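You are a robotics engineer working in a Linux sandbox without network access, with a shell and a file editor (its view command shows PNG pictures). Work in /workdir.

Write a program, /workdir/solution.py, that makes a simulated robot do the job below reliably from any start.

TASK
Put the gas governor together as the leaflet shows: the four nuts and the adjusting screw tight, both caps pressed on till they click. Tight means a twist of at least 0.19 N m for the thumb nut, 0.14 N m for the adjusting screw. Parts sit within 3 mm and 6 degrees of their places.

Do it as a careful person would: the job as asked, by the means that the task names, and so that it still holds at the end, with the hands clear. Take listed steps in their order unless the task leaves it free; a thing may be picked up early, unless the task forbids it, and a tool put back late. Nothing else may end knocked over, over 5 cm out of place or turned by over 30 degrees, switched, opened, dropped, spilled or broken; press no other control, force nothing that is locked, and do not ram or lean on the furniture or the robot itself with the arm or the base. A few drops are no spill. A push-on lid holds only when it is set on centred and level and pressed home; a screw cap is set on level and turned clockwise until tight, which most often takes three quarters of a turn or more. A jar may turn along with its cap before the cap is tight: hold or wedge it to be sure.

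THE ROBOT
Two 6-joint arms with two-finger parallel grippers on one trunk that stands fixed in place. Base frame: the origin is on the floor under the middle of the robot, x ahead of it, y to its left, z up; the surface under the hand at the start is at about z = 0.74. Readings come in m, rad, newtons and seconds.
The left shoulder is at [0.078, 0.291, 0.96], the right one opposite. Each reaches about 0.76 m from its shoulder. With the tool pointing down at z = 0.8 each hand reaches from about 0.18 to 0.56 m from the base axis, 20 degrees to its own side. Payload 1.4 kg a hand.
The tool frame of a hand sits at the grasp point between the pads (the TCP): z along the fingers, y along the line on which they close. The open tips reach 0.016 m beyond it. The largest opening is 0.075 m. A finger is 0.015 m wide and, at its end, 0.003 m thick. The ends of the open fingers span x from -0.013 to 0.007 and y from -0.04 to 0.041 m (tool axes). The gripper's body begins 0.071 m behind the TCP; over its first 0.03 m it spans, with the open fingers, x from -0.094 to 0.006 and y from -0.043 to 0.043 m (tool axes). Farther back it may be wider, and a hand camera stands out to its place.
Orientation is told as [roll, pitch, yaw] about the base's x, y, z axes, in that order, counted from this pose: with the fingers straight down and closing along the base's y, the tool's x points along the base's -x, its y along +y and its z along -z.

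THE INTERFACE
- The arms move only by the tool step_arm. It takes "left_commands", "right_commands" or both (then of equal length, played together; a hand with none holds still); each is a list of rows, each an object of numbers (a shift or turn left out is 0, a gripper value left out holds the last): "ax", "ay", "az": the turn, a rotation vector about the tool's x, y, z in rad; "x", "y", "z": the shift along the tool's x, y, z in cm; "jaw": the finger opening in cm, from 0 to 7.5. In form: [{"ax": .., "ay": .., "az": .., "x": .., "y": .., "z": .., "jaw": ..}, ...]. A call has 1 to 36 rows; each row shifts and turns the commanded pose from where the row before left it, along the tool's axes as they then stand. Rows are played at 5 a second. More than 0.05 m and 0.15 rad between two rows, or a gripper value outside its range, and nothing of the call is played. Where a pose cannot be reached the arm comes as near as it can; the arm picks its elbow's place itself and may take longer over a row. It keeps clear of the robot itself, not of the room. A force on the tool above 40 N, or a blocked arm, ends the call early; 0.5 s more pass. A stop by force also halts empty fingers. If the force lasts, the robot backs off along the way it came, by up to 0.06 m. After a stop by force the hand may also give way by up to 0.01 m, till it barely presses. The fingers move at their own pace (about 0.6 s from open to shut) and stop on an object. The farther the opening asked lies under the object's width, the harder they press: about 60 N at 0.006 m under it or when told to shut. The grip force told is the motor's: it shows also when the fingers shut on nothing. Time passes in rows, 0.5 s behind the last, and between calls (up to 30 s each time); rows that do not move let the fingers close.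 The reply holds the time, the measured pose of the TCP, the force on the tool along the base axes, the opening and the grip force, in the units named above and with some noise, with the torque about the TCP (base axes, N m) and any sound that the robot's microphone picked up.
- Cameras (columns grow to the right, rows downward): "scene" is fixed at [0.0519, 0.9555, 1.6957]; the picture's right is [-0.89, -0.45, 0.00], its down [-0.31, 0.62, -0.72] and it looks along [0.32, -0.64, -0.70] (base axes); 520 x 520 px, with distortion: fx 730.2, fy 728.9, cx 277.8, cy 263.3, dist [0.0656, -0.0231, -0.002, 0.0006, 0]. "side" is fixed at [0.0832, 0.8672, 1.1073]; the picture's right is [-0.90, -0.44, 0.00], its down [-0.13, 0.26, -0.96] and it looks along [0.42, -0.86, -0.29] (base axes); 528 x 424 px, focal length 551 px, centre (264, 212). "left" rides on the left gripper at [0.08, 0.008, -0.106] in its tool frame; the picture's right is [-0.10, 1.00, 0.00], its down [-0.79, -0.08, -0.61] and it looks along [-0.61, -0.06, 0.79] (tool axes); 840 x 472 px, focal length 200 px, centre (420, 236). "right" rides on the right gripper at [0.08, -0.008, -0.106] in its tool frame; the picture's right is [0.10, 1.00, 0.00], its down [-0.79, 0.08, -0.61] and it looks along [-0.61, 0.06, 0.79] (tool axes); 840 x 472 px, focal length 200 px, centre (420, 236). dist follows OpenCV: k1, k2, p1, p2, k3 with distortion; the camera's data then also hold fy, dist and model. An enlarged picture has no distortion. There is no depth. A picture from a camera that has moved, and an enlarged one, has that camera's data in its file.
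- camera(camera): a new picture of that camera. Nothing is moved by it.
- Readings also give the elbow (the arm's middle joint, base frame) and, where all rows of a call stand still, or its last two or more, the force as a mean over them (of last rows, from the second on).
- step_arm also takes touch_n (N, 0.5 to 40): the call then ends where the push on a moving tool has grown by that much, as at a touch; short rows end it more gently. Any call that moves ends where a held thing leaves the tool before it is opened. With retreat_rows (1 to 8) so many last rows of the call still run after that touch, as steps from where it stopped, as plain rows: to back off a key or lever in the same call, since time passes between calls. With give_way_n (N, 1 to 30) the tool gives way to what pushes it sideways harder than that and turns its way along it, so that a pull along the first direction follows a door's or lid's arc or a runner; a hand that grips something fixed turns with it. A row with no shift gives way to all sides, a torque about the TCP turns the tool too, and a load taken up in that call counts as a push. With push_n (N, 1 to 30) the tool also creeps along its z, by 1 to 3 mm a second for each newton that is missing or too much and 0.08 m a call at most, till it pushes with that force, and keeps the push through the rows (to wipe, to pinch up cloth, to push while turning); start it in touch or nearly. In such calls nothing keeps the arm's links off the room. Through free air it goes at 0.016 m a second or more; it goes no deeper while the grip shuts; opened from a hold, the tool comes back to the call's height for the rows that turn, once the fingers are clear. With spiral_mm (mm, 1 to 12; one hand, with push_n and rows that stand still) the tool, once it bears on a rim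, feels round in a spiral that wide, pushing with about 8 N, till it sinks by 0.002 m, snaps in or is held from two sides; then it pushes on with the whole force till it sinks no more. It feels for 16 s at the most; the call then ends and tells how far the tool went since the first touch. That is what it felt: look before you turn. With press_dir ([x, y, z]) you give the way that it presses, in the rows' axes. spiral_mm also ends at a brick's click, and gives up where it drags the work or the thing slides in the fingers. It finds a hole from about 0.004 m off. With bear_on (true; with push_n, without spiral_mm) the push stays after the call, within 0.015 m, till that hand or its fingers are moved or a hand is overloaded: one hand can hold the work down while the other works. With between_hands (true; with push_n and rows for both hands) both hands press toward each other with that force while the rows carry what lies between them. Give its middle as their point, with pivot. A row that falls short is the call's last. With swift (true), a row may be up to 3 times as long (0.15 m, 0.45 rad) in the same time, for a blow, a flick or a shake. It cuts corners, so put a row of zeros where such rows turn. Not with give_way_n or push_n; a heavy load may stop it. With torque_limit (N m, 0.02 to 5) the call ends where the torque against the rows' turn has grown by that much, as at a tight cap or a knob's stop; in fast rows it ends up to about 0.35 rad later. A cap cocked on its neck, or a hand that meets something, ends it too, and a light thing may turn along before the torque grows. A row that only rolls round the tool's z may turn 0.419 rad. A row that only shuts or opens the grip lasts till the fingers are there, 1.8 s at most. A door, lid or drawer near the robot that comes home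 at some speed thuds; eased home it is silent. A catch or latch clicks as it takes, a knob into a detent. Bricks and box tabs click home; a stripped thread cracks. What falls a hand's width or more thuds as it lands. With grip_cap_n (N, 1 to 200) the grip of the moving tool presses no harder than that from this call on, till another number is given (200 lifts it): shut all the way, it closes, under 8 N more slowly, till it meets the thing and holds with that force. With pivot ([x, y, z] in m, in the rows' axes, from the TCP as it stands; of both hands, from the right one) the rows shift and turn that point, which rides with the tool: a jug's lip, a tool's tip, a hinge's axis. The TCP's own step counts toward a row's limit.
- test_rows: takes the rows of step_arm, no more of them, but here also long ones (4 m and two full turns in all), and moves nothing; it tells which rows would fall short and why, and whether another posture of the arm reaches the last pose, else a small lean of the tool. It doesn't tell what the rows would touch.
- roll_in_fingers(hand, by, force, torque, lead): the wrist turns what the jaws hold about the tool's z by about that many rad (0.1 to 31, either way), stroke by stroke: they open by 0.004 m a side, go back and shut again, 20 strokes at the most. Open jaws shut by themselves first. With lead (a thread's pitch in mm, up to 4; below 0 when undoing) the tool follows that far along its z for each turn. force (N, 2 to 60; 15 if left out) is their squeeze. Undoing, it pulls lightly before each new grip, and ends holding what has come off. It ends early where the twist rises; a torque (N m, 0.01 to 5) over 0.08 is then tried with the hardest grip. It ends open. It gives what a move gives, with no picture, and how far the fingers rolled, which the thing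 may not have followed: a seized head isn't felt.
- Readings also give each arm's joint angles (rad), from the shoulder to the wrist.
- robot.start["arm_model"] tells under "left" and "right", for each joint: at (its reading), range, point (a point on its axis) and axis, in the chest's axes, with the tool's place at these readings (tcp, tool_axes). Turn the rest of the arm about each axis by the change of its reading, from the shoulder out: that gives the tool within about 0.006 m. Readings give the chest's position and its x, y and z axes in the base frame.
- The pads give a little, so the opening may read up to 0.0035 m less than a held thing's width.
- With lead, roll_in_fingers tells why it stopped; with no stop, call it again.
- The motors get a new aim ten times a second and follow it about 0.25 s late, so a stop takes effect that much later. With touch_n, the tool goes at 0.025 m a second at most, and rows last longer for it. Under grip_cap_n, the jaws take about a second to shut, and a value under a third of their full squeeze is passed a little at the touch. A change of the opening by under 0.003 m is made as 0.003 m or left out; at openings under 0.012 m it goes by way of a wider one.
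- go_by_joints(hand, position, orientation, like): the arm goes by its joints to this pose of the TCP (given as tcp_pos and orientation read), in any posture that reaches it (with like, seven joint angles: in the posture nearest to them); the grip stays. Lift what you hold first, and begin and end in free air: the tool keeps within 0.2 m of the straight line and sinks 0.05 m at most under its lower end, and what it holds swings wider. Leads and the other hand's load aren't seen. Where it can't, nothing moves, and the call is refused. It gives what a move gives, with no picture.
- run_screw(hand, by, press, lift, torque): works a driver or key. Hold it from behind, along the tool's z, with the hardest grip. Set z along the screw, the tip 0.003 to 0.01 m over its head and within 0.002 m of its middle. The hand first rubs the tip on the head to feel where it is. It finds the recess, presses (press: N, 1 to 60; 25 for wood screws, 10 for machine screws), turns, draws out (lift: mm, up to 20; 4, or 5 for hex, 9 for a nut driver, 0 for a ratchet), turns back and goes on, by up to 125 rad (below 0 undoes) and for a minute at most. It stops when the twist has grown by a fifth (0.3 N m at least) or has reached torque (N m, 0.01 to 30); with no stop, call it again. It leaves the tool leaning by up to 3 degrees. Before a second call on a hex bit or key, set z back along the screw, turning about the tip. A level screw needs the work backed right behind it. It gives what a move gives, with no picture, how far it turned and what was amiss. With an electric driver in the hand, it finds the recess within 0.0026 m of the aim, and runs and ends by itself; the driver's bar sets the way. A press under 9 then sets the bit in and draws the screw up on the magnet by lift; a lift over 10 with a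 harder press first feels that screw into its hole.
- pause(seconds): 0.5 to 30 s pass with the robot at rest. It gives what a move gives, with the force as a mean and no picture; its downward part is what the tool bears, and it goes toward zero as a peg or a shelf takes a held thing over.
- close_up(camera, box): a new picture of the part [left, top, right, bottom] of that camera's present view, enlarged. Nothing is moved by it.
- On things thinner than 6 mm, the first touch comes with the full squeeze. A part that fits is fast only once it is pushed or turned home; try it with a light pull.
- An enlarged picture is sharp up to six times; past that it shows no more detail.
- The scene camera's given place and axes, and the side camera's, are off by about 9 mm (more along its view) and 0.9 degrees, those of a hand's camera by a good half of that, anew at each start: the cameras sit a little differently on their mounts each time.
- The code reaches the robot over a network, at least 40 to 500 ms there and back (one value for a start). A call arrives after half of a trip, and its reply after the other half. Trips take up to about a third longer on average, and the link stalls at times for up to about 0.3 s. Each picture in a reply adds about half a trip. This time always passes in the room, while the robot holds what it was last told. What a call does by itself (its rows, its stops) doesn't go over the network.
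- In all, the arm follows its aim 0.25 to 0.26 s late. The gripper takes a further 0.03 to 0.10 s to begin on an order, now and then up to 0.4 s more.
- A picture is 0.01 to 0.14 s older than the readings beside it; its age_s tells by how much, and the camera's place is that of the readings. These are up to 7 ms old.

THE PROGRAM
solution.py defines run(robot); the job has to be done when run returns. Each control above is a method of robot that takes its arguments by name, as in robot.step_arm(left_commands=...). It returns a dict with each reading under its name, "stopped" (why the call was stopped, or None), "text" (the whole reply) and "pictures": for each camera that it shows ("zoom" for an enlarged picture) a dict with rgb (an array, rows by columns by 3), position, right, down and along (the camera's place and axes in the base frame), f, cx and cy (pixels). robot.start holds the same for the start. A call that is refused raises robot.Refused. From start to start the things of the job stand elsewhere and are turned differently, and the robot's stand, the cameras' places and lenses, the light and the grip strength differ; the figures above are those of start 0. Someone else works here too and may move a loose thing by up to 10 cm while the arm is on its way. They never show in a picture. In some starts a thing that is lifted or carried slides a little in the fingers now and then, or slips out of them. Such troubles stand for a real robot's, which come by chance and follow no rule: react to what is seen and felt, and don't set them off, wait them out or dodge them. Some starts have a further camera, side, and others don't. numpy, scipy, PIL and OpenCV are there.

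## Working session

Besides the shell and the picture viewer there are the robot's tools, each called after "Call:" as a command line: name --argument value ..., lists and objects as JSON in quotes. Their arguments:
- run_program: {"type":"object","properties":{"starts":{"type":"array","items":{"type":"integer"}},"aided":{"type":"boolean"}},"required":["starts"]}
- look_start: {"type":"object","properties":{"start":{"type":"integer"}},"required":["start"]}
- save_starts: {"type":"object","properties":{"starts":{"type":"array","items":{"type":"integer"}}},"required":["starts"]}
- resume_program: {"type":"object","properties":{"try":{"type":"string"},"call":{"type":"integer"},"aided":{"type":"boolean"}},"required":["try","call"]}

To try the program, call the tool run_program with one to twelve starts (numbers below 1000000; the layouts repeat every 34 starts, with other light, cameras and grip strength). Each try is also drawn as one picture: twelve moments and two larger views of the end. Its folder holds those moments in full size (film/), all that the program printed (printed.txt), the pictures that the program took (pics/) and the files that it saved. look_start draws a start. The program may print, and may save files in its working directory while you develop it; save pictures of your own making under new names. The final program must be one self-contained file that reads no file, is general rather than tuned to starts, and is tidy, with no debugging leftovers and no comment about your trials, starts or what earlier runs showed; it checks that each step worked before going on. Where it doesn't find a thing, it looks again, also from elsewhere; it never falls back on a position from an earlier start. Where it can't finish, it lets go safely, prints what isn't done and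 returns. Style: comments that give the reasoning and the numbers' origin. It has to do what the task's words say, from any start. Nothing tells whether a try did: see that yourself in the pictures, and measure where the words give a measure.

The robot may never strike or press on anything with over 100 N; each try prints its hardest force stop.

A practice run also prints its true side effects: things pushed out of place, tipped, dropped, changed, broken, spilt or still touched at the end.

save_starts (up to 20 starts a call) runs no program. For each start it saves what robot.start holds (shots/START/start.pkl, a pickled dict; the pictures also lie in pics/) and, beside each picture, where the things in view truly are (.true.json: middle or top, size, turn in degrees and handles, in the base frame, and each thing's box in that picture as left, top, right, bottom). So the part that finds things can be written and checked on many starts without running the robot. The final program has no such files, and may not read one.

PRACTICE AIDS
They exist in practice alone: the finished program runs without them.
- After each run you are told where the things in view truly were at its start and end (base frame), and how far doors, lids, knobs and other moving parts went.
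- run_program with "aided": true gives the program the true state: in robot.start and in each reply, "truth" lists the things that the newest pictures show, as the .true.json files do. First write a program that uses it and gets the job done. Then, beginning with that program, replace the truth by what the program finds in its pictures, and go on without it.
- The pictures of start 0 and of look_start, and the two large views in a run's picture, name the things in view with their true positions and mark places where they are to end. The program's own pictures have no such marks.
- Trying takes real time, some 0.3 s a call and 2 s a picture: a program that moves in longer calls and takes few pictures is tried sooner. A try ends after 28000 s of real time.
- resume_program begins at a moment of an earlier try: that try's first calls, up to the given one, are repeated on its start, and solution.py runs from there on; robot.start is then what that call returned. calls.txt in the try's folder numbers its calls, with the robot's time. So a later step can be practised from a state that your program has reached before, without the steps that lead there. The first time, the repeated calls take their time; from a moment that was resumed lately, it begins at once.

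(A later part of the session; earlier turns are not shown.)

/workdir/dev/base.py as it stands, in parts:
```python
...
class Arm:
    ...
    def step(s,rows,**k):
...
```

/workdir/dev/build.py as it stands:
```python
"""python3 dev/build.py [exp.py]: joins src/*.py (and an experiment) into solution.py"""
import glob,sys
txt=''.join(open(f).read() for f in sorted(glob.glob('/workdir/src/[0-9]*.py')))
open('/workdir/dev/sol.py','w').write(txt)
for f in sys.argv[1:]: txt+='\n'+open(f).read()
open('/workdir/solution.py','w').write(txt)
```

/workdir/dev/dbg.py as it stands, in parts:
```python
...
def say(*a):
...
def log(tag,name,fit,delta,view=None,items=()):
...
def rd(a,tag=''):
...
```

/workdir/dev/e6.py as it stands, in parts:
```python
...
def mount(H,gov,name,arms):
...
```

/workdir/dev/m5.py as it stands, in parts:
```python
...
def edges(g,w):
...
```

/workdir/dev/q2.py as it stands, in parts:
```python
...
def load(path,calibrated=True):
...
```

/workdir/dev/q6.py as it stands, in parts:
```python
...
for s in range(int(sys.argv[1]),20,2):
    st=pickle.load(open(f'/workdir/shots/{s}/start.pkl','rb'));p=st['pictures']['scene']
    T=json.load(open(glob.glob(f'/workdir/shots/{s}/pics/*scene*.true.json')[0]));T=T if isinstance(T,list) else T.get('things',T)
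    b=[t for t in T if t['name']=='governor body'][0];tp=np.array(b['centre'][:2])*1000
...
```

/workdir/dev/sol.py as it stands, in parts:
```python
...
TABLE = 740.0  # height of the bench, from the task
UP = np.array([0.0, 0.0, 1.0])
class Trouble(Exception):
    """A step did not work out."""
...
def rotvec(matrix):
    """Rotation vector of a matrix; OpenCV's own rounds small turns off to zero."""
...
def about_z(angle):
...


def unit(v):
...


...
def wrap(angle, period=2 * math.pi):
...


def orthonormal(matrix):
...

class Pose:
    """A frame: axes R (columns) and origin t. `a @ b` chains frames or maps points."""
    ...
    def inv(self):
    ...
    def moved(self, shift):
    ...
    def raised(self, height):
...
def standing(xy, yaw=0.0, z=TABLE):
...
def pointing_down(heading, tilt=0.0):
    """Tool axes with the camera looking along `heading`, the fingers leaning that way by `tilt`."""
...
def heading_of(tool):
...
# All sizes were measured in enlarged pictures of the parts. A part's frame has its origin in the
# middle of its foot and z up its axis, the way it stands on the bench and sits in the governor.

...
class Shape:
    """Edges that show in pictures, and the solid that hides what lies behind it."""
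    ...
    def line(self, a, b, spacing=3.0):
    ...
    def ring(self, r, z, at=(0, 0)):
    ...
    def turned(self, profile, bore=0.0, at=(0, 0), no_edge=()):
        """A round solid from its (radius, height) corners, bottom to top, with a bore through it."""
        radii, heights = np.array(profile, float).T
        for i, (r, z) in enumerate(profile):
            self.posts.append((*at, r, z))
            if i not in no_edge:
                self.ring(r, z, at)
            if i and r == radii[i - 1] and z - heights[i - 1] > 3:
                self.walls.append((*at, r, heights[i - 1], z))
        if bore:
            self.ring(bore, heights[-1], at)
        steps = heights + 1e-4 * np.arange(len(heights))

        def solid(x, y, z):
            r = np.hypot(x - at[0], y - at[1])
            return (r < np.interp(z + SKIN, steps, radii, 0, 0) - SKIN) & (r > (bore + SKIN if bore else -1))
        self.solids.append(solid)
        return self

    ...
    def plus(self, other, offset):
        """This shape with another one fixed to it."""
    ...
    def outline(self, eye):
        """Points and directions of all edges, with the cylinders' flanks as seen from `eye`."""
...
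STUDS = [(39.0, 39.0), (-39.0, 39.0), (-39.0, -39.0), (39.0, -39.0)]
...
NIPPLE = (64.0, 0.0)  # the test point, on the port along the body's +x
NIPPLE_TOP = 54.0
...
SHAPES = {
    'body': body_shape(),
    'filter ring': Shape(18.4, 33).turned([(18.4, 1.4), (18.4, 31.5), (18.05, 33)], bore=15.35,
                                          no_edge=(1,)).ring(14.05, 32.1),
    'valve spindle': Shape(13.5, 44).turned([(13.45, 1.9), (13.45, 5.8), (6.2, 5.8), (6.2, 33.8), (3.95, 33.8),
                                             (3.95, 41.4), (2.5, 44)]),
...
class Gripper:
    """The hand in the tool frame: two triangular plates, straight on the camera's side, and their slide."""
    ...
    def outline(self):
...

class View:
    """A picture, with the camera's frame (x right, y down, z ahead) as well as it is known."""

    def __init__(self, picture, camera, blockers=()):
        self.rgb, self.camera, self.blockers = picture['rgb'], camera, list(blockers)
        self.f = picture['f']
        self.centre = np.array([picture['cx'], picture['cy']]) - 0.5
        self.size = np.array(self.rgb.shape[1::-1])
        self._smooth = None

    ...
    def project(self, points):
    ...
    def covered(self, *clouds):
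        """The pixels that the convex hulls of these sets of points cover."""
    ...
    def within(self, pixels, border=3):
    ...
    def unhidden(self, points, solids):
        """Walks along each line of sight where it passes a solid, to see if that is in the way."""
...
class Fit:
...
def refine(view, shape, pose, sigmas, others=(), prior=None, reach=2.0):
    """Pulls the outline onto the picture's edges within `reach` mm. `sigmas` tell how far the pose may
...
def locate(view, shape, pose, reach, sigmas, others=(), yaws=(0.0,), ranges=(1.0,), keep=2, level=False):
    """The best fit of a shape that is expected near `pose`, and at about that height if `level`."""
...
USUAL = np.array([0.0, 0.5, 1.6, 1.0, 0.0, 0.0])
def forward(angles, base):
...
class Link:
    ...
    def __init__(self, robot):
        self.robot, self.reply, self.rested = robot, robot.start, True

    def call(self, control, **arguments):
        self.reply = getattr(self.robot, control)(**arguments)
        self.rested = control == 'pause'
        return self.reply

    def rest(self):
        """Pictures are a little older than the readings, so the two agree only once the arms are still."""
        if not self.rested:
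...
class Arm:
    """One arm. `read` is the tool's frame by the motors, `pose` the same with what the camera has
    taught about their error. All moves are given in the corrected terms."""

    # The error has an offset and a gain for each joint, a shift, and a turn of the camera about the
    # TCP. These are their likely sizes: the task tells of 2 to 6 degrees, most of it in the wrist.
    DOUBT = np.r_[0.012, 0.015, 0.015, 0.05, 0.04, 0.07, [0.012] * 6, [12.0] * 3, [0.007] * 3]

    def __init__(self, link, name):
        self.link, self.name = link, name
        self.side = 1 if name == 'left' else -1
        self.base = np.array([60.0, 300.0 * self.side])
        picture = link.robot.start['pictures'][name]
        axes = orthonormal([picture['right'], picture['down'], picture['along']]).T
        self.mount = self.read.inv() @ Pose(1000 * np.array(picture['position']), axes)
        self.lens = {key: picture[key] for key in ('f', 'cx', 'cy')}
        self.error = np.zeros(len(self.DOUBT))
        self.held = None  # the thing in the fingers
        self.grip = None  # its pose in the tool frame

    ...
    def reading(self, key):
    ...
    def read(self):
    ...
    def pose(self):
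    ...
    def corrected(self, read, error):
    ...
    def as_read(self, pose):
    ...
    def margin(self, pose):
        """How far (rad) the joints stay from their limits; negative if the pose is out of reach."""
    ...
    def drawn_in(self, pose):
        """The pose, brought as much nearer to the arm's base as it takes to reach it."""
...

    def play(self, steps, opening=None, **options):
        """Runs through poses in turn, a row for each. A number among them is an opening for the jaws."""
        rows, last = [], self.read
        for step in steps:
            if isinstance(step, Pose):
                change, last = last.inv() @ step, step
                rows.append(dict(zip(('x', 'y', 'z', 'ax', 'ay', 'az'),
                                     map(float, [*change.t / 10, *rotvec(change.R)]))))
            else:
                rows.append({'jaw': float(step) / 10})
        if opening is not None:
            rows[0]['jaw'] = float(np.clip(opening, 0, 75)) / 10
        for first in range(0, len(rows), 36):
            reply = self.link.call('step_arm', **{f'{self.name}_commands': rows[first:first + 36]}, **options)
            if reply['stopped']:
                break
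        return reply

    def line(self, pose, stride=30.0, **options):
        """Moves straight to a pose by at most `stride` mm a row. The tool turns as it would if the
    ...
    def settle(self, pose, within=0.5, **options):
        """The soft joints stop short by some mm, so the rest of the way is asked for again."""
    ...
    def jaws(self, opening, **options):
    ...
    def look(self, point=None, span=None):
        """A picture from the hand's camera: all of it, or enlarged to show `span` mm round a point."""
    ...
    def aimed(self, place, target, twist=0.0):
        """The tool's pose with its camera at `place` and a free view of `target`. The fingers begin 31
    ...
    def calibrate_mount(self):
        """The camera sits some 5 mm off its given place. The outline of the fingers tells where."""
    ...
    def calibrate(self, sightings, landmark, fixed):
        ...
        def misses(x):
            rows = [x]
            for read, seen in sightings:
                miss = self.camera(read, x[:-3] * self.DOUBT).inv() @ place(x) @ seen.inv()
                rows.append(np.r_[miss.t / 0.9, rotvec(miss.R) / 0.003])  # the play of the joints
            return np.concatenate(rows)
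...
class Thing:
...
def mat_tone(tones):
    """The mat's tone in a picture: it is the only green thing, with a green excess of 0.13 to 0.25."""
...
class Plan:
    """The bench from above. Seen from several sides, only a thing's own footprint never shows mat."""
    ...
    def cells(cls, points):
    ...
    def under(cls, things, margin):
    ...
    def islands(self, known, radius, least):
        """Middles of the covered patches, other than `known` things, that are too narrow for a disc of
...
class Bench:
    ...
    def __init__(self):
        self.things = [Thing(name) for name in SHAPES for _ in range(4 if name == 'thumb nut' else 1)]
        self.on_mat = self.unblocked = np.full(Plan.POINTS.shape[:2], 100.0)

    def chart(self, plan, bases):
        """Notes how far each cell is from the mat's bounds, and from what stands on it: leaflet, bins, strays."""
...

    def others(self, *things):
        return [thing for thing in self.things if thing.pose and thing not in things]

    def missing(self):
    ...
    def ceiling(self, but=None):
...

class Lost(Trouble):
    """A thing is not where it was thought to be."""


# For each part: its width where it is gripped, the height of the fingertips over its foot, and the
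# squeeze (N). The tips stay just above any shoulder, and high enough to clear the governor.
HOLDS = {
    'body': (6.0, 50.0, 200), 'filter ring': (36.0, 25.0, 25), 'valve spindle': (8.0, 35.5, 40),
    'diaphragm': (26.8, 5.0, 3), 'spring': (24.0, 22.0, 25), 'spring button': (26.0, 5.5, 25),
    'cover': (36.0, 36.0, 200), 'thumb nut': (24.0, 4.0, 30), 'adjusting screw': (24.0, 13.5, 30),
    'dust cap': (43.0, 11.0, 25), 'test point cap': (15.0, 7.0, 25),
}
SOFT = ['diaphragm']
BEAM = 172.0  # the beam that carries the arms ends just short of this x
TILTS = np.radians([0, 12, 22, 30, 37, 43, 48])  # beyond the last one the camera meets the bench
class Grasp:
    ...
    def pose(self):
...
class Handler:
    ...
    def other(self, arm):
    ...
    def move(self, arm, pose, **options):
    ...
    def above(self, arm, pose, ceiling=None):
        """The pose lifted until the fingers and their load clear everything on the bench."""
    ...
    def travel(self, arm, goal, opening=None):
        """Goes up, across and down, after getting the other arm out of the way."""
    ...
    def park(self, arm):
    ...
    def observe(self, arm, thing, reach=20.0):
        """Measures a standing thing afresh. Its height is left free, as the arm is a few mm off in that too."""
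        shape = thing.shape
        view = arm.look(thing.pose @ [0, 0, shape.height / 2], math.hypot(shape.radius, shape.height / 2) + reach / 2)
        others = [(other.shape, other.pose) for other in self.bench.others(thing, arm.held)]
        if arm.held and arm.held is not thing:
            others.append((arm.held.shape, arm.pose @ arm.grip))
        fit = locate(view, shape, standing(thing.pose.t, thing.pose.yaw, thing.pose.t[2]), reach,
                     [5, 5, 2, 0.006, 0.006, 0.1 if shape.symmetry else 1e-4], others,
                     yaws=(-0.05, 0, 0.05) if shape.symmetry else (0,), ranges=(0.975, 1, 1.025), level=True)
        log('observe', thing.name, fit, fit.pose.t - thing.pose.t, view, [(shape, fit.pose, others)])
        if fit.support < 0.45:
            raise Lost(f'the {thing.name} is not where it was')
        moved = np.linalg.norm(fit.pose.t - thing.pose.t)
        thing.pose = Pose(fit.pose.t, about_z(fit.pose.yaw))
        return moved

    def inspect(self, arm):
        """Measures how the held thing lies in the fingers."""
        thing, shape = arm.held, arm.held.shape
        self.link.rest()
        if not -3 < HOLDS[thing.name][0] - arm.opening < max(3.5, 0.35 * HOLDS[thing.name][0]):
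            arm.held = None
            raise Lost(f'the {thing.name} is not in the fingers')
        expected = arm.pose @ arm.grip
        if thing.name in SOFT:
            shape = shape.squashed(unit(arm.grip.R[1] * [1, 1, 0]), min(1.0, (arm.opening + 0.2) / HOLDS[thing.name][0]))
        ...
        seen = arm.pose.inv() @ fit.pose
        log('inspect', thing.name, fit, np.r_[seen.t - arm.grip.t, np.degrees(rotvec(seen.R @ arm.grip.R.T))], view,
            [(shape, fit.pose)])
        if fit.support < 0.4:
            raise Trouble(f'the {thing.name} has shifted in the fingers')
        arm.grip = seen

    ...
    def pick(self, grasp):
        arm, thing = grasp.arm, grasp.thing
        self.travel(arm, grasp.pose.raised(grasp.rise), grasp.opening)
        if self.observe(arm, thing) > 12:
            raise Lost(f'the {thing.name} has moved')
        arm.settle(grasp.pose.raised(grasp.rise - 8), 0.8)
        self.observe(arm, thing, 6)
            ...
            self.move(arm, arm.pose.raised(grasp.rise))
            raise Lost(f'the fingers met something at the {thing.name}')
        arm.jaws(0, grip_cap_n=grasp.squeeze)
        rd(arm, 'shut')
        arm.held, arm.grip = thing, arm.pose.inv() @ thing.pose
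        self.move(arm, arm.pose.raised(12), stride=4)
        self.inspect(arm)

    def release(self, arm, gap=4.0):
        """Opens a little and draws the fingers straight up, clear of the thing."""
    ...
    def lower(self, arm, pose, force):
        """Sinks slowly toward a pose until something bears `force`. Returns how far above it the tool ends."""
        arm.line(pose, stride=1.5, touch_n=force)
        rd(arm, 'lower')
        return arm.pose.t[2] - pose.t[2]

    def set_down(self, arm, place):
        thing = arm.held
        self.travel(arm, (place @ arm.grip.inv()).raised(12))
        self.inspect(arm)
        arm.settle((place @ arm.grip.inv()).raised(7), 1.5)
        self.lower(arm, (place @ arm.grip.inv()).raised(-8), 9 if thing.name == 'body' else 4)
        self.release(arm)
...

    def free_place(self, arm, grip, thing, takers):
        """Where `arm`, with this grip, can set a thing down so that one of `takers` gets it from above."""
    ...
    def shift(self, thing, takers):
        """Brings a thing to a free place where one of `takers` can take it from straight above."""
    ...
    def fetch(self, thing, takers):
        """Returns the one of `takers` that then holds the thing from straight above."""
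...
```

```bash
cd /workdir; python3 - <<'E'
import re
def sub(f,a,b,n=1):
    s=open(f).read();assert s.count(a)>=1,(f,a);open(f,'w').write(s.replace(a,b) if n==0 else s.replace(a,b,n))
f='src/40_arm.py'
sub(f,'''        self.robot, self.reply, self.rested = robot, robot.start, True

    def call(self, control, **arguments):
        self.reply = getattr(self.robot, control)(**arguments)
        self.rested = control == 'pause'
        return self.reply
''','''        self.robot, self.reply, self.rested = robot, robot.start, True
        self.heard = ''  # the sounds since this was last cleared

    def call(self, control, **arguments):
        self.reply = getattr(self.robot, control)(**arguments)
        self.rested = control == 'pause'
        self.heard += ''.join(line for line in self.reply['text'].splitlines() if line.startswith('heard'))
        return self.reply
''')
sub(f,'''        axes = orthonormal([picture['right'], picture['down'], picture['along']]).T
        self.mount = self.read.inv() @ Pose(1000 * np.array(picture['position']), axes)
''','''        self.mount = self.read.inv() @ camera_of(picture)
''')
sub(f,'''    def play(self, steps, opening=None, **options):
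        """Runs through poses in turn, a row for each. A number among them is an opening for the jaws."""
        rows, last = [], self.read
''','''    def play(self, steps, opening=None, origin=None, **options):
        """Runs through readings in turn, a row for each; a number among them is an opening for the jaws.
        Rows add to the last command, so starting from the present reading makes up for any lag. Where
        the hand is held fast that would build up force, and the last command is given as `origin`."""
        rows, last = [], origin or self.read
''')
sub(f,'''            rows = [x]
''','''            # Whatever the joints' errors, the task puts the fingertips only some mm from their reading.
            usual = forward(USUAL, self.base)
            rows = [np.r_[x[:12], (self.corrected(usual, x[:-3] * self.DOUBT).t - usual.t) / 6, x[15:]]]
''')
sub(f,'''    # The error has an offset and a gain''','''    # The error has an offset and a gain''')
f='src/30_fitting.py'
sub(f,'''class View:
''','''def camera_of(picture):
    return Pose(1000 * np.array(picture['position']), orthonormal([picture[k] for k in ('right', 'down', 'along')]).T)


class View:
''')
f='src/20_shapes.py'
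sub(f,'''Shape(18.4, 33).turned([(18.4, 1.4), (18.4, 31.5), (18.05, 33)], bore=15.35,
                                          no_edge=(1,)).ring(14.05, 32.1),''','''Shape(18.4, 33).turned([(18.4, 1.4), (18.4, 31.5), (18.05, 33)], bore=15.35,
                                          no_edge=(1,)).ring(14.05, 32.1),''')
E
cat > dev/q7.py <<'E'
from sol import *
import pickle,glob,sys
np.set_printoptions(precision=2,suppress=True,linewidth=170)
A=SHAPES['filter ring']
B=Shape(18.4,33).turned([(18.4,1.4),(18.4,31.5),(18.05,33)],bore=15.35,no_edge=(1,));B.edges.pop();B.ring(14.05,32.1)
for f in sorted(glob.glob('/workdir/runs/026_*/data.pkl')):
    D=pickle.load(open(f,'rb'))
    for s in D['shots']:
        if s['radius']>30: continue
        v=View(dict(rgb=s['rgb'],f=s['f'],cx=s['c'][0],cy=s['c'][1]),Pose(*s['cam']),[(Gripper(s['opening']),Pose(*s['tool']))])
        r=[locate(v,sh,standing(s['spot']),20,[8,8,2.5,.008,.008,1e-4],ranges=(.96,.98,1,1.02,1.04),level=True) for sh in (A,B)]
        if max(x.support for x in r)>.3: print(f[-18:-9],[(round(x.support,2),x.pose.t) for x in r])
E
python3 dev/build.py; cd dev; python3 q7.py
```

```text
26_start0 [(0.67, array([305.95,  61.6 , 742.51])), (0.83, array([305.94,  61.59, 742.52]))]
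6_start15 [(0.47, array([239.77,  98.23, 741.76])), (0.63, array([239.77,  98.23, 741.76]))]
6_start17 [(0.54, array([ 574.48, -115.22,  742.21])), (0.72, array([ 574.47, -115.23,  742.22]))]
26_start3 [(0.66, array([293.34, 288.  , 738.97])), (0.81, array([293.33, 287.99, 739.04]))]
```

```bash
cd /workdir; python3 - <<'E'
def sub(f,a,b,n=1):
    s=open(f).read();assert s.count(a)>=1,(f,a);open(f,'w').write(s.replace(a,b,n))
f='src/20_shapes.py'
sub(f,"        if bore:\n            self.ring(bore","        if bore and 'bore' not in no_edge:\n            self.ring(bore")
sub(f,"no_edge=(1,)).ring(14.05, 32.1)","no_edge=(1, 'bore')).ring(14.05, 32.1)")
f='src/50_bench.py'
sub(f,'''        self.on_mat = self.unblocked =''','''        self.body = self.things[0]  # mounted parts leave the list and are added to its shape
        self.on_mat = self.unblocked =''')
sub(f,'''    def others(self, *things):''','''    def vacated(self, plan, *but):
        """Things at whose places the plan shows bare mat."""
        return [thing for thing in self.others(*but) if not plan.covered[plan.under([thing], 0)].mean() > 0.1]

    def others(self, *things):''')
f='src/60_handling.py'
sub(f,'''class Lost(Trouble):
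    """A thing is not where it was thought to be."""
''','''class Lost(Trouble):
    """A thing is not where it was thought to be. Its pose is dropped, so that it is looked for."""

    def __init__(self, thing, how='is not where it was'):
        super().__init__(f'the {thing.name} {how}')
        thing.pose = None
''')
sub(f,'''        log('observe', thing.name, fit, fit.pose.t - thing.pose.t, view, [(shape, fit.pose, others)])
        if fit.support < 0.45:
            raise Lost(f'the {thing.name} is not where it was')
''','''        log('observe', thing.name, fit, fit.pose.t - thing.pose.t, view, [(shape, fit.pose, others)])  #DBG
        if fit.support < 0.38:
            raise Lost(thing)
''')
sub(f,'''            raise Lost(f'the {thing.name} is not in the fingers')''','''            raise Lost(thing, 'is not in the fingers')''')
sub(f,'''        log('inspect', thing.name, fit, np.r_[seen.t - arm.grip.t, np.degrees(rotvec(seen.R @ arm.grip.R.T))], view,
            [(shape, fit.pose)])
''','''        log('inspect', thing.name, fit, np.r_[seen.t - arm.grip.t, np.degrees(rotvec(seen.R @ arm.grip.R.T))], view, [(shape, fit.pose)])  #DBG
''')
sub(f,'''    def inspect(self, arm):''','''    def glance(self, arm):
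        """Before the hand goes down: a thing that has left its place may now be in the way."""
        for thing in self.bench.vacated(Plan([arm.look()]), arm.held):
            raise Lost(thing)

    def inspect(self, arm):''')
sub(f,'''        self.travel(arm, grasp.pose.raised(grasp.rise), grasp.opening)
        if self.observe(arm, thing) > 12:
            raise Lost(f'the {thing.name} has moved')
''','''        self.travel(arm, self.above(arm, grasp.pose.raised(grasp.rise)), grasp.opening)
        self.glance(arm)
        self.move(arm, grasp.pose.raised(grasp.rise))
        if self.observe(arm, thing) > 12:
            raise Trouble(f'the {thing.name} has moved')
''')
sub(f,'''            raise Lost(f'the fingers met something at the {thing.name}')''','''            raise Lost(thing, 'or something near it stopped the fingers')''')
sub(f,"        rd(arm, 'shut')\n","        rd(arm, 'shut')  #DBG\n")
sub(f,'''        """Sinks slowly toward a pose until something bears `force`. Returns how far above it the tool ends."""
        arm.line(pose, stride=1.5, touch_n=force)
        rd(arm, 'lower')
        return arm.pose.t[2] - pose.t[2]
''','''        """Sinks slowly toward a pose until something bears `force`. Returns how far above it the tool ends.
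        The joints' friction can pass for a touch, so one counts only if the next try gets no farther."""
        for _ in range(6):
            before = arm.pose.t[2]
            stopped = arm.line(pose, stride=1.5, touch_n=force)['stopped']
            rd(arm, 'lower')  #DBG
            if arm.pose.t[2] < pose.t[2] + 1 or arm.pose.t[2] > before - (0.8 if stopped else 0.1):
                break
        return arm.pose.t[2] - pose.t[2]
''')
sub(f,'''        self.travel(arm, (place @ arm.grip.inv()).raised(12))
        self.inspect(arm)
''','''        self.travel(arm, self.above(arm, place @ arm.grip.inv()))
        self.glance(arm)
        self.move(arm, (place @ arm.grip.inv()).raised(12))
        self.inspect(arm)
''')
E
cat > src/70_survey.py <<'E'


# ---------------------------------------------------------------- finding the things

# Survey poses: the TCP's distance from the arm's base, its height, the tool's tilt, and bearings
# (outward is positive). The near ring sees the bench's front edge, the far one stays above the leaflet.
SCAN = [(280, 965, 0.0, (0.5, -0.15, -0.8)), (445, 1030, 0.35, (-0.75, -0.2, 0.35))]
# Calibration views of the body: the camera's distance from the arm's base, bearing, height and twist.
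# They differ in every joint, so that the joints' errors can be told apart.
SIGHTS = [(210, 0, 1040, 0), (290, 0.35, 1000, 0.8), (290, -0.3, 990, -0.8), (230, -0.7, 1000, 0.8),
          (300, -0.7, 1010, -0.8), (280, -0.4, 980, 0), (330, 0.1, 1020, 0.3)]
FREE = [40, 40, 40, 0.1, 0.1, 0.1]  # sigmas of a fit that leaves the whole pose open
QUARTERS = [Pose(R=about_z(k * math.pi / 2)) for k in range(4)]


def quarter_scores(view, shape, pose):
    """The body's block looks alike after each quarter turn. The ports' edges tell two of the four
    from the others, and the colour of the brass nipple (or its red cap) tells those two apart."""
    nipple = [[NIPPLE[0] + 2 * math.cos(a), 2 * math.sin(a), z] for a in range(6) for z in (47, 50, 53)]
    tones = view.tones
    warmth = tones[..., 1] - mat_tone(tones)[1]
    scores = []
    for turned in (pose @ quarter for quarter in QUARTERS):
        pixels = view.project(turned @ nipple)
        u, v = pixels[view.within(pixels)].astype(int).T
        shown = len(u) and view.unhidden(turned @ [[*NIPPLE, NIPPLE_TOP + 8]], [(shape, turned)] + view.blockers)[0]
        scores.append(refine(view, shape, turned, FREE).support + 0.2 * (warmth[v, u].mean() if shown else 0.1))
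    return np.array(scores)


class Surveyor(Handler):
    def scan(self, swerve=0.0):
        """Takes each arm through the survey poses, and yields its views."""
        for arm in sorted(self.arms, key=lambda arm: arm is not self.active):
            for distance, height, tilt, bearings in SCAN:
                for bearing in arm.side * (np.array(bearings) + swerve):
                    place = arm.base + distance * np.array([math.cos(bearing), math.sin(bearing)])
                    self.travel(arm, Pose([*place, height], pointing_down(bearing, tilt)), 75)
                    yield arm.look()

    def overviews(self):
        """The fixed camera sees the whole bench unless an arm is in its way; then the hands look round."""
        for swerve in (0, 0.25):
            for arm in self.arms:
                self.park(arm)
            picture = self.link.robot.camera(camera='scene')['pictures']['scene']
            yield View(picture, camera_of(picture))
            yield from self.scan(swerve)

    def spot_body(self, view):
        """Tries the body's outline all over the bench, in tiles small enough to keep its perspective."""
        half = 0.1 * (view.camera.t[2] - TABLE) + 15
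        spots = np.mgrid[190 + half:740:2 * half, half - 600:600:2 * half].reshape(2, -1).T
        fits = [locate(view, self.bench.body.shape, standing(spot), half + 5, [30, 30, 5, 0.01, 0.01, 0.1],
                       yaws=np.radians(np.arange(0, 180, 7.5)), keep=1, level=True)
                for spot in spots if view.within(view.project(standing(spot).t), -30)
                and np.linalg.norm(spot - view.camera.t[:2]) < 1.8 * (view.camera.t[2] - TABLE)]
        return max([fit for fit in fits if fit.shown > 200], key=lambda fit: fit.support, default=Fit(None, 0, 0))

    def calibrate_arm(self, arm, fixed):
        """Looks at the body from all round, and fits the arm's error to that. The first arm also settles
        where the body stands; for the second one that is `fixed`. Returns scores for its quarter turns."""
        body, sightings, scores = self.bench.body, [], np.zeros(4)
        arm.error = 0 * arm.error
        for distance, bearing, height, twist in SIGHTS:
            place = arm.base + distance * np.array([math.cos(bearing), arm.side * math.sin(bearing)])
            middle = body.pose @ [0, 0, 30]
            pose = arm.drawn_in(arm.aimed(np.array([*place, height]), middle, twist))
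            if arm.margin(pose) < 0:
                continue
            self.travel(arm, pose, 75)
            doubt = (1.2, 0.8, 0.4)[min(len(sightings), 2)]
            view = arm.look(middle, 75 + 55 * doubt)
            fit = locate(view, body.shape, body.pose, 70 * doubt, FREE, keep=3,
                         yaws=np.arange(-0.2, 0.21, 0.05 / doubt) * doubt, ranges=1 + np.arange(-5, 6) * 0.03 * doubt)
            fit = refine(view, body.shape, fit.pose, FREE, reach=3)
            log('calibrate', arm.name, fit, fit.pose.t - body.pose.t)  #DBG
            if fit.support > 0.5:
                before = arm.error
                sighting = arm.read, view.camera.inv() @ fit.pose
                pose, misfit = arm.calibrate(sightings + [sighting], body.pose, fixed)
                if misfit.max() > 6:  # in units of the joints' play
                    arm.error = before
                    say('misfit', misfit)  #DBG
                    continue
                body.pose = pose
                sightings.append(sighting)
                scores += quarter_scores(view, body.shape, fit.pose)
        if len(sightings) < 5:
            raise Lost(body)
        return scores

    def calibrate(self):
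        """The readings are some degrees off; the body, being large and angular, shows by how much."""
        body = self.bench.body
        for arm in self.arms:
            self.park(arm)
            arm.calibrate_mount()
        for view in self.overviews():
            fit = self.spot_body(view)
            log('spot', 'body', fit, fit.pose and fit.pose.t)  #DBG
            # Other things on the bench match up to a third of the body's outline.
            for _ in range(2 if fit.support > 0.38 else 0):
                body.pose = standing(fit.pose.t, fit.pose.yaw)
                near, far = sorted(self.arms, key=lambda arm: arm.distance(body.pose.t))
                try:
                    scores = self.calibrate_arm(near, False) + self.calibrate_arm(far, True)
                except Lost:
                    picture = self.link.robot.camera(camera='scene')['pictures']['scene']
                    fit = self.spot_body(View(picture, camera_of(picture)))
                    continue
                say('quarters', scores)  #DBG
                body.pose = body.pose @ QUARTERS[scores.argmax()]
                return
        raise Trouble('the body was not found')

    def face(self, spot, radius):
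        """An arm whose camera has a near, steep and free view of a spot."""
        arm = self.active
        if arm:
            camera = arm.camera(arm.read, arm.error)
            around = spot + [[x, y, z] for x in (-radius, radius) for y in (-radius, radius) for z in (0, radius)]
            seen = camera.inv() @ around
            if (np.linalg.norm(spot[:2] - camera.t[:2]) < 190 and camera.t[2] < TABLE + 280
                    and np.all(abs(seen[:, :2]) < seen[:, 2:] * [1.3, 1.1]) and np.all(seen[:, 1] < -0.13 * seen[:, 2])):
                return arm
        arm = min(self.arms, key=lambda arm: arm.distance(spot))
        place = spot + 95 * unit([*(arm.base - spot[:2]), 0]) + (self.bench.ceiling() - TABLE + 168) * UP
        place[0] = max(place[0], BEAM + 60)
        pose = arm.drawn_in(arm.aimed(place, spot))
        self.travel(arm, arm.drawn_in(arm.aimed(pose @ arm.mount.t, spot)), 75)
        return arm

    def examine(self, spot, things, radius):
        """Tells which of these things, if any, stands at a spot. If it was missing, its pose is noted."""
        arm = self.face(spot, radius)
        view = arm.look(spot + 0.4 * radius * UP, 1.4 * radius + 15)
        others = [(other.shape, other.pose) for other in self.bench.others()]
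        found = []
        for thing in {thing.name: thing for thing in sorted(things, key=lambda thing: not thing.pose)}.values():
            shape = thing.shape
            found.append((thing, locate(view, shape, standing(spot), 0.4 * radius + 10,
                                        [8, 8, 2.5, 0.008, 0.008, 0.1 if shape.symmetry else 1e-4], others,
                                        yaws=np.arange(0, min(shape.symmetry, math.pi) + 1e-3, 0.08),
                                        ranges=(0.96, 0.98, 1, 1.02, 1.04), level=True)))
        thing, fit = max(found, key=lambda item: item[1].support)
        log('examine', thing.name, fit, np.r_[fit.pose.t, sorted([item[1].support for item in found])[-2:]], view, [(thing.shape, fit.pose)])  #DBG
        if fit.support > 0.45 and not thing.pose:
            turn = quarter_scores(view, thing.shape, fit.pose).argmax() if thing is self.bench.body else 0
            thing.pose = standing(fit.pose.t, fit.pose.yaw) @ QUARTERS[turn]

    def survey(self, swerve=0.0):
        """Maps the bench, forgets things that have left their places, and looks for all that are missing."""
        plan = Plan(list(self.scan(swerve)))
        for thing in self.bench.vacated(plan):
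            thing.pose = None
        for large, disc, least, radius in ((True, 90, 4000, 75), (False, 30, 50, 25)):
            things = [thing for thing in self.bench.things if (thing.shape.radius > 40) == large]
            spots = [spot for spot in plan.islands(self.bench.others(), disc, least)
                     if spot[0] > BEAM and min(arm.distance(spot) for arm in self.arms) < 730]
            # Across the bench from the hand that is out; the next workplace begins at y = 570.
            for spot in sorted(spots, key=lambda spot: (abs(spot[1]) > 570, -spot[1] * self.active.side)):
                if not all(thing.pose for thing in things):
                    self.examine(spot, things, radius)
        self.bench.chart(plan, np.array([arm.base for arm in self.arms]))
E
cat > src/80_assembly.py <<'E'


# ---------------------------------------------------------------- putting it together

class Step:
    """A part and its place in the governor. Heights are those of its foot, in the body's frame: `entry`
    where it could first touch, `rest` where it is let go, `seat` where it ends."""

    def __init__(self, name, entry, rest, seat, at=(0, 0), turns=0, tips=None, twist=0.0):
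        self.name, self.entry, self.rest, self.seat, self.at = name, entry, rest, seat, at
        self.turns, self.twist = turns, twist  # of a thread: till it seats, and the twist to end with
        self.tips = tips or rest + HOLDS[name][1]  # how low the fingertips get
        self.placed = False
        self.turned = 0.0


def leaflet():
    """The steps in the leaflet's order; the nuts go crosswise, so that the diaphragm is clamped evenly.
    The twists are the task's plus 0.09 N m, twice the friction in the wrist's reading."""
    return [Step('filter ring', 39, 17, 12),  # the fingers do not fit into the bore; it drops the last bit
            Step('valve spindle', 45, 12, 12),
            Step('diaphragm', 70, 70, 46),  # even the lightest grip narrows it too much to pass the studs
            Step('spring', 65.5, 60, 60), Step('spring button', 98, 93, 93), Step('cover', 108, 48, 48),
            *[Step('thumb nut', 70, 60, 54, STUDS[k], turns=6, tips=59.5, twist=0.28) for k in (0, 2, 1, 3)],
            Step('adjusting screw', 118.5, 113, 108, turns=3, tips=125.5, twist=0.23),
            Step('test point cap', 54, 46, 43, NIPPLE), Step('dust cap', 133, 114, 111)]


class Assembler(Surveyor):
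    def __init__(self, robot):
        super().__init__(robot)
        self.steps = leaflet()  # those still to do

    # where to work

    def hand_at(self, step, heading, tips):
        return Pose(self.bench.body.pose @ [*step.at, tips + Gripper.TIP], pointing_down(heading))

    def swing(self, arm, step):
        """The longest run of headings, clockwise, at which this hand has room for a step. It is empty
        if the arm cannot do the step: a thread needs at least 30 degrees."""
        body = self.bench.body
        # Off the middle, the hand's back has to miss the cover's tube.
        things = [Thing('cover', body.pose.raised(48))] if any(step.at) else []
        rise = step.entry - step.rest + 10
        longest = run = []
        for heading in arm.bearing(body.pose.t) + np.radians(np.arange(126, -127, -3)):
            room, _ = self.room(arm, self.hand_at(step, heading, step.tips), HOLDS[step.name][0] + 8, rise, things)
            run = run + [heading] if room > 3.5 else []
            longest = max(longest, run, key=len)
        return longest if len(longest) > (10 if step.turns else 2) else []

    def workers(self, step):
        """The arms that can do a step. For a thread, one with much less swing than the other is left out."""
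        swings = [len(self.swing(arm, step)) for arm in self.arms]
        return [arm for arm, swing in zip(self.arms, swings) if swing > (0.45 * max(swings) if step.turns else 0)]

    def sites(self):
        """Poses for the governor at which one arm can do every step, each with the things that stand in
        the way. Those that take the fewest things moved or passed from arm to arm come first."""
        body, bench = self.bench.body, self.bench
        parts = bench.others(body)
        places = np.array([part.pose.t[:2] for part in parts]).reshape(-1, 2)
        radii = np.array([part.shape.radius for part in parts])
        found = []
        for spot in np.mgrid[300:460:12, -500:501:12].reshape(2, -1).T.astype(float):
            near = [arm for arm in self.arms if arm.distance(spot) < 405]
            if bench.on_mat[Plan.cells(spot)] < 85 or bench.unblocked[Plan.cells(spot)] < 165:
                continue
            far = np.all([np.linalg.norm(places - arm.base, axis=1) > 470 for arm in near], 0)
            # A side faces the arm, as a nut straight toward it could not be turned; the nipple does not.
            for yaw in [arm.bearing(spot) + k * math.pi / 2 for arm in near if 300 < arm.distance(spot) < 385
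                        for k in (0, 1, -1)]:
                posts = Thing('body', standing(spot, yaw)).posts
                gaps = (np.linalg.norm(places[:, None] - posts[:, :2], axis=2) - posts[:, 2]).min(1) - radii
                cost = ((far | (gaps < 24)).sum() + np.clip(45 - gaps, 0, 21).sum() / 60
                        + np.linalg.norm(spot - body.pose.t[:2]) / 300)
                found.append((cost, standing(spot, yaw), [part for part, gap in zip(parts, gaps) if gap < 24]))
        return [site[1:] for site in sorted(found, key=lambda site: site[0])]

    def arrange(self):
        """Takes one step toward a better site: moves a part out of its way, or else the governor onto it."""
        body = self.bench.body
        grasps = self.grasps(body, self.arms, TILTS, self.bench.others(body))[:12]
        for site, in_the_way in self.sites()[:150]:
            things = self.bench.others(body, *in_the_way)
            for grasp in grasps:
                if self.room(grasp.arm, site @ grasp.grip.inv(), 14, grasp.rise, things)[0] > 7:
                    say('site', site.t, round(math.degrees(site.yaw)), grasp.arm.name, round(math.degrees(grasp.tilt)), [t.name for t in in_the_way])  #DBG
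                    if in_the_way:
                        self.reserved = [Thing('body', site)]
                        self.shift(in_the_way[0], [min(self.arms, key=lambda arm: arm.distance(site.t))])
                    else:
                        self.reserved = []
                        self.pick(grasp)
                        self.set_down(grasp.arm, site)
                    return
        self.shift(body, self.arms)

    # setting parts in

    def set_in(self, arm, step):
        """Lowers the held part to where it rests in the governor, and lets go."""
        body, part = self.bench.body, arm.held
        swing = self.swing(arm, step)
        heading = swing[len(swing) // 2]

        def tool(height):
            yaw = heading - heading_of(arm.grip.inv())
            if part.shape.symmetry:
                yaw += wrap(body.pose.yaw - yaw, part.shape.symmetry)
            return Pose(body.pose @ [*step.at, height], about_z(yaw)) @ arm.grip.inv()

        # A square part hides the governor, which is then measured from 110 mm to the side.
        aside = [side * 110 * part.shape.radius // 66 * tool(0).R[:, 1] for side in (0,)][0]
        if part.shape.symmetry:
            aside = max((110 * side * tool(0).R[:, 1] for side in (1, -1)),
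                        key=lambda shift: min(arm.margin(tool(step.entry + 8).moved(shift)), 0.1) + shift[0] / 5000)
        for _ in range(3):
            self.travel(arm, self.above(arm, tool(step.entry + 8).moved(aside)))
            self.inspect(arm)
            self.observe(arm, body)
            self.travel(arm, tool(step.entry + 8))
            self.inspect(arm)
            for _ in range(3):
                arm.settle(tool(step.entry + 4), 0.7)
                if part.shape.symmetry or self.observe(arm, body, 6) < 0.7:
                    break
            short = self.lower(arm, tool(step.rest - 3), 5)
            say('ends', step.name, (body.pose.inv() @ arm.pose @ arm.grip).t, step.rest)  #DBG
            if short < 6:
                self.release(arm, 3)
                self.bench.things.remove(part)
                step.placed = True
                return
            self.move(arm, tool(step.entry + 8), stride=4)
        raise Trouble(f'the {part.name} does not go in')

    def height_of(self, arm, step):
        """How high a part that was set in sits at its highest, by a picture; None if it does not show."""
        body, shape = self.bench.body, SHAPES[step.name]
        self.observe(arm, body, 6)
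        view = arm.look(body.pose @ [*step.at, step.seat + shape.height / 2], shape.radius + shape.height / 2 + 12)
        others = [(body.shape, body.pose)]
        fits = []
        for height in np.arange(step.seat, step.entry + 1, 2.0):
            pose = body.pose @ Pose([*step.at, height])
            fits.append(refine(view, shape, pose, [0.4, 0.4, 3, 0.02, 0.02, 0.01], others, reach=1.2))
        fit = max(fits, key=lambda fit: fit.support * (fit.shown > 20))
        pose = body.pose.inv() @ fit.pose
        log('height', step.name, fit, np.r_[pose.t, step.seat, math.degrees(pose.lean)], view, [(shape, fit.pose, others)])  #DBG
        return pose.t[2] + shape.radius * math.sin(pose.lean) if fit.support > 0.3 else None

    def press(self, arm, step, force):
        """Pushes on the middle of a part's top with the shut fingertips."""
        swing, height = self.swing(arm, step), SHAPES[step.name].height
        heading = swing[len(swing) // 2]
        arm.jaws(0, grip_cap_n=10)
        arm.settle(self.hand_at(step, heading, step.rest + height + 6), 0.7)
        self.lower(arm, self.hand_at(step, heading, step.seat + height - 2 - force), force)
        self.move(arm, arm.drawn_in(self.hand_at(step, heading, step.entry + height + 8)), opening=30)

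    # threads

    def run_down(self, arm, step):
        """Spins a nut or the screw down in light strokes, as many turns as its thread is long."""
        swing, width = self.swing(arm, step), HOLDS[step.name][0]
        self.travel(arm, self.hand_at(step, swing[0], step.entry + 18), width + 8)
        arm.jaws(width + 8, grip_cap_n=18)
        while step.turned < 2 * math.pi * step.turns - 0.2:
            self.observe(arm, self.bench.body, 6)
            arm.settle(self.hand_at(step, swing[0], step.tips), 0.8, stride=6)
            rows, checked = [], step.turned
            while step.turned < min(2 * math.pi * step.turns - 0.2, checked + 12):
                angle = min(swing[0] - swing[-1], 2 * math.pi * step.turns - 0.1 - step.turned)
                path = [arm.as_read(self.hand_at(step, heading, step.tips))
                        for heading in np.linspace(swing[0], swing[0] - angle, math.ceil(angle / 0.4) + 1)]
                # The arm lags by a row, so each way ends with a row that stands still.
                stroke = [width - 2.5, *path[1:], path[-1], width + 8, *path[-2::-1], path[0]]
                if len(rows + stroke) > 36:
                    self.strokes(arm, rows)
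                    rows = []
                rows += stroke
                step.turned += angle
            self.strokes(arm, rows)

    def strokes(self, arm, rows):
        if arm.play(rows, swift=True)['stopped']:
            raise Trouble('the hand was stopped while it turned')

    def tighten(self, arm, step):
        """Turns on in small steps with the hardest grip until the wrist feels the twist."""
        swing, width = self.swing(arm, step), HOLDS[step.name][0]
        headings = np.arange(swing[0], max(swing[-1], swing[0] - 1.6), -0.1)
        for _ in range(math.ceil(7 / (headings[0] - headings[-1]))):
            self.observe(arm, self.bench.body, 6)
            arm.settle(self.hand_at(step, swing[0], step.tips), 0.6, stride=6)
            arm.jaws(0, grip_cap_n=200)
            if abs(arm.opening - width) > 4:
                raise Trouble(f'the {step.name} is not between the fingers')
            path, twists = [arm.as_read(self.hand_at(step, heading, step.tips)) for heading in headings], [0.0]
            for before, after in zip(path, path[1:]):
                twists.append(arm.play([after] * 4, origin=before)['%s_moment' % arm.name][2])
                if np.mean(twists[-2:]) > step.twist or twists[-1] > step.twist + 0.08:
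                    break
            else:
                twists.append(0)
            say('twists', np.array(twists))  #DBG
            arm.jaws(width + 8)
            if twists[-1]:
                return
        raise Trouble(f'the {step.name} does not get tight')

    # the job

    def do(self, step):
        body = self.bench.body
        arms = self.workers(step)
        if not step.placed:
            part = min((thing for thing in self.bench.others() if thing.name == step.name),
                       key=lambda thing: min(arm.distance(thing.pose.t) for arm in arms))
            self.link.heard = ''
            arms = [self.fetch(part, arms)]
            self.set_in(arms[0], step)
        arm = arms[0]
        if step.turns:
            self.height_of(arm, step)  #DBG
            self.run_down(arm, step)
            self.tighten(arm, step)
            self.move(arm, arm.drawn_in(arm.pose.raised(25)), stride=8)
        elif step.name.endswith('cap'):
            for force in (10, 16, 24):
                self.press(arm, step, force)
                if 'snap' in self.link.heard:
                    break
            else:
                raise Trouble(f'the {step.name} does not click')
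        height = self.height_of(arm, step)
        check(self, step)  #DBG
        if step.name in SOFT and not (height and height < step.seat + 4):
            self.press(arm, step, 5)
            height = self.height_of(arm, step)
        body.shape = body.shape.plus(SHAPES[step.name], (*step.at, step.seat))

    def recover(self):
        """After trouble: stands whatever is in the fingers on the bench, and lifts the hands."""
        for arm in self.arms:
            if arm.held:
                self.set_down(arm, self.free_place(arm, arm.grip, arm.held, [arm]))

    def assemble(self):
        self.calibrate()
        troubles = 0
        while self.steps:
            try:
                for swerve in (0, 0.2, -0.2):
                    if self.bench.missing():
                        self.survey(swerve)
                        check_survey(self)  #DBG
                if self.bench.missing():
                    raise Trouble('not found: ' + ', '.join(thing.name for thing in self.bench.missing()))
                if all(self.workers(step) for step in self.steps):
                    say('STEP', self.steps[0].name, self.link.reply['time_s'])  #DBG
                    self.do(self.steps[0])
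                    del self.steps[0]
                    troubles = 0
                else:
                    self.arrange()
            except Trouble as trouble:
                say('TROUBLE', trouble, self.link.reply['time_s'])  #DBG
                troubles += 1
                if troubles > 3:
                    raise
                self.recover()
        for arm in self.arms:
            self.park(arm)
E
python3 - <<'E'
f='/workdir/src/80_assembly.py'
s=open(f).read()
s=s.replace("        aside = [side * 110 * part.shape.radius // 66 * tool(0).R[:, 1] for side in (0,)][0]\n","        aside = np.zeros(3)\n")
open(f,'w').write(s)
E
cat > dev/q8.py <<'E'
"""offline planner on true layouts"""
from sol import *
import sol,pickle,glob,sys,json,time
np.set_printoptions(precision=0,suppress=True,linewidth=170)
class R: pass
class Fake(Assembler):
    def pick(self,g): g.arm.held,g.arm.grip=g.thing,g.grip;self.n.append(g.thing.name[:6]+g.arm.name[0].upper()+('%d'%round(math.degrees(g.tilt)) if g.tilt else ''))
    def set_down(self,arm,place): arm.held.pose=place;arm.held=None;self.n[-1]+='*'
sol.say=lambda *a:None
for s in range(int(sys.argv[1]),20,2):
    r=R();r.start=pickle.load(open(f'/workdir/shots/{s}/start.pkl','rb'))
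    T=json.load(open(glob.glob(f'/workdir/shots/{s}/pics/*scene*.true.json')[0]));T=T if isinstance(T,list) else T.get('things',T)
    H=Fake(r);H.n=[];t0=time.time();H.bench.on_mat=H.bench.unblocked=np.full(Plan.POINTS.shape[:2],300.)
    for t in T:
        c=[x for x in H.bench.missing() if x.name==t['name'].replace('governor ','')]
        if c: c[0].pose=standing(np.array(t['centre'][:2])*1000,math.radians(t['yaw']))
    b=H.bench.body;p0=b.pose.t[:2]
    try:
        for i in range(8):
            if all(H.workers(st) for st in H.steps): break
            H.arrange()
        sw=[]
        for st in H.steps:
            arms=H.workers(st)
            part=min((t for t in H.bench.others() if t.name==st.name),key=lambda t:min(a.distance(t.pose.t) for a in arms))
            a=H.fetch(part,arms);a.held=None;H.n.pop();H.bench.things.remove(part);b.shape=b.shape.plus(part.shape,(*st.at,st.seat))
            if st.turns or 'cap' in st.name: sw.append(3*(len(H.swing(a,st))-1))
    except Trouble as e: print('   TROUBLE',e)
    print(s,p0,'->',b.pose.t[:2],round(math.degrees(b.pose.yaw)),' '.join(H.n),sw,'%.0fs'%(time.time()-t0))
E
python3 dev/build.py; cd dev; python3 q8.py 0 > /tmp/a 2>&1 & python3 q8.py 1 > /tmp/b 2>&1; wait; cat /tmp/a /tmp/b
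```

```text
0 [500. 113.] -> [360. 280.] 86 bodyL* coverR* thumb L22* thumb L30* thumb R* dust cR* [57, 132, 57, 132, 246, 36, 246] 3s
Traceback (most recent call last):
  File "/workdir/dev/q8.py", line 25, in <module>
    part=min((t for t in H.bench.others() if t.name==st.name),key=lambda t:min(a.distance(t.pose.t) for a in arms))
  File "/workdir/dev/q8.py", line 25, in <lambda>
    part=min((t for t in H.bench.others() if t.name==st.name),key=lambda t:min(a.distance(t.pose.t) for a in arms))
                                                                           ~~~^^^^^^^^^^^^^^^^^^^^^^^^^^^^^^^^^^^^
ValueError: min() iterable argument is empty
1 [393. 178.] -> [393. 178.] 1 coverR22* thumb L22* dust cL37* [126, 78, 36, 132, 246, 36, 246] 2s
Traceback (most recent call last):
  File "/workdir/dev/q8.py", line 25, in <module>
    part=min((t for t in H.bench.others() if t.name==st.name),key=lambda t:min(a.distance(t.pose.t) for a in arms))
  File "/workdir/dev/q8.py", line 25, in <lambda>
    part=min((t for t in H.bench.others() if t.name==st.name),key=lambda t:min(a.distance(t.pose.t) for a in arms))
                                                                           ~~~^^^^^^^^^^^^^^^^^^^^^^^^^^^^^^^^^^^^
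ValueError: min() iterable argument is empty
```

```bash
cd /workdir/dev; sed -i "s/            arms=H.workers(st)$/            arms=H.workers(st)\n            if not arms: raise Trouble('no worker '+st.name+str(st.at)+' d%.0f'%min(a.distance(b.pose.t) for a in H.arms))/" q8.py; python3 q8.py 0 > /tmp/a 2>&1 & python3 q8.py 1 > /tmp/b 2>&1; wait; cat /tmp/a /tmp/b
```

```text
0 [500. 113.] -> [360. 280.] 86 bodyL* coverR* thumb L22* thumb L30* thumb R* dust cR* [57, 132, 57, 132, 246, 36, 246] 3s
   TROUBLE no worker thumb nut(-39.0, 39.0) d380
2 [487. 187.] -> [312.  16.] 42 thumb L* bodyL* bodyR* bodyR* bodyR* bodyR* bodyR* bodyR* [135, 132] 10s
4 [441. 260.] -> [441. 260.] -91 coverL22* thumb L22* thumb R* adjustR30* [135, 54, 135, 63, 240, 36, 240] 2s
   TROUBLE no worker thumb nut(-39.0, 39.0) d372
6 [506. 139.] -> [300.  16.] 40 bodyL* bodyR* bodyR* bodyR* bodyR* bodyR* bodyR* bodyR* thumb L22* [132, 132] 11s
8 [400. 416.] -> [396. 412.] 18 bodyL* diaphrL22* coverR* thumb L22* [132, 57, 57, 132, 246, 36, 246] 3s
   TROUBLE no worker thumb nut(-39.0, 39.0) d381
10 [503.  26.] -> [300.   4.] 39 thumb L* bodyR* bodyR* bodyR* bodyR* bodyR* bodyR* bodyR* springL22* [135, 132] 9s
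   TROUBLE no worker thumb nut(-39.0, -39.0) d378
12 [656.  26.] -> [300.  -8.] -39 coverR* thumb L* bodyR43* bodyL* bodyL* bodyL* bodyL* bodyL* [135] 8s
   TROUBLE no worker thumb nut(39.0, 39.0) d378
14 [602. 126.] -> [300.  -8.] 141 diaphrR* bodyL* bodyL* bodyL* bodyL* bodyL* bodyL* bodyL* springL22* coverR22* [] 8s
   TROUBLE no worker thumb nut(-39.0, -39.0) d380
16 [575. -30.] -> [312.  16.] -48 diaphrL* bodyR22* bodyR* bodyR* bodyR* bodyR* bodyR* bodyR* springL37* springL22* [135] 8s
   TROUBLE no worker thumb nut(-39.0, -39.0) d381
18 [513. 154.] -> [300.   4.] -51 thumb L* bodyL* bodyR* bodyR* bodyR* bodyR* bodyR* bodyR* [132] 9s
1 [393. 178.] -> [393. 178.] 1 coverR22* thumb L22* dust cL37* [126, 78, 36, 132, 246, 36, 246] 2s
   TROUBLE no worker thumb nut(-39.0, -39.0) d301
3 [286. 168.] -> [312. 136.] -33 bodyL* bodyR* bodyR* bodyR* bodyR* bodyR* bodyR* bodyR* [132] 8s
   TROUBLE no worker thumb nut(-39.0, 39.0) d380
5 [550. -53.] -> [312.  16.] 42 thumb L* thumb L* bodyR12* bodyR* bodyR* bodyR* bodyR* bodyR* [135, 132] 8s
7 [400. 222.] -> [400. 222.] 82 filterR* coverR* thumb L22* thumb R* thumb R* thumb R* [54, 135, 63, 135, 246, 36, 246] 3s
9 [471. 348.] -> [471. 348.] 3 filterL22* springL22* springL22* thumb R* thumb R12* dust cR* [135, 54, 63, 135, 240, 36, 240] 3s
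   TROUBLE no worker thumb nut(-39.0, 39.0) d369
11 [ 538. -130.] -> [300. -20.] 49 thumb L* bodyR* bodyL* bodyL* bodyL* bodyL* bodyL* bodyL* [132, 132] 9s
13 [478. 166.] -> [478. 166.] -88 coverR22* adjustL30* dust cR* [45, 39, 129, 78, 240, 39, 240] 2s
15 [ 541. -294.] -> [ 420. -416.] -18 bodyR* valve L* diaphrL* springL* springL22* test pL* dust cR22* [132, 57, 57, 132, 246, 36, 246] 3s
   TROUBLE no worker thumb nut(39.0, 39.0) d369
17 [533.  63.] -> [300. -20.] 139 thumb L* bodyL* bodyL* bodyL* bodyL* bodyL* bodyL* bodyL* [] 8s
   TROUBLE no worker thumb nut(-39.0, -39.0) d380
19 [498. -71.] -> [312.  16.] -48 thumb L* bodyR* bodyR* bodyR* bodyR* bodyR* bodyR* bodyR* valve R22* springL22* [135] 10s
```

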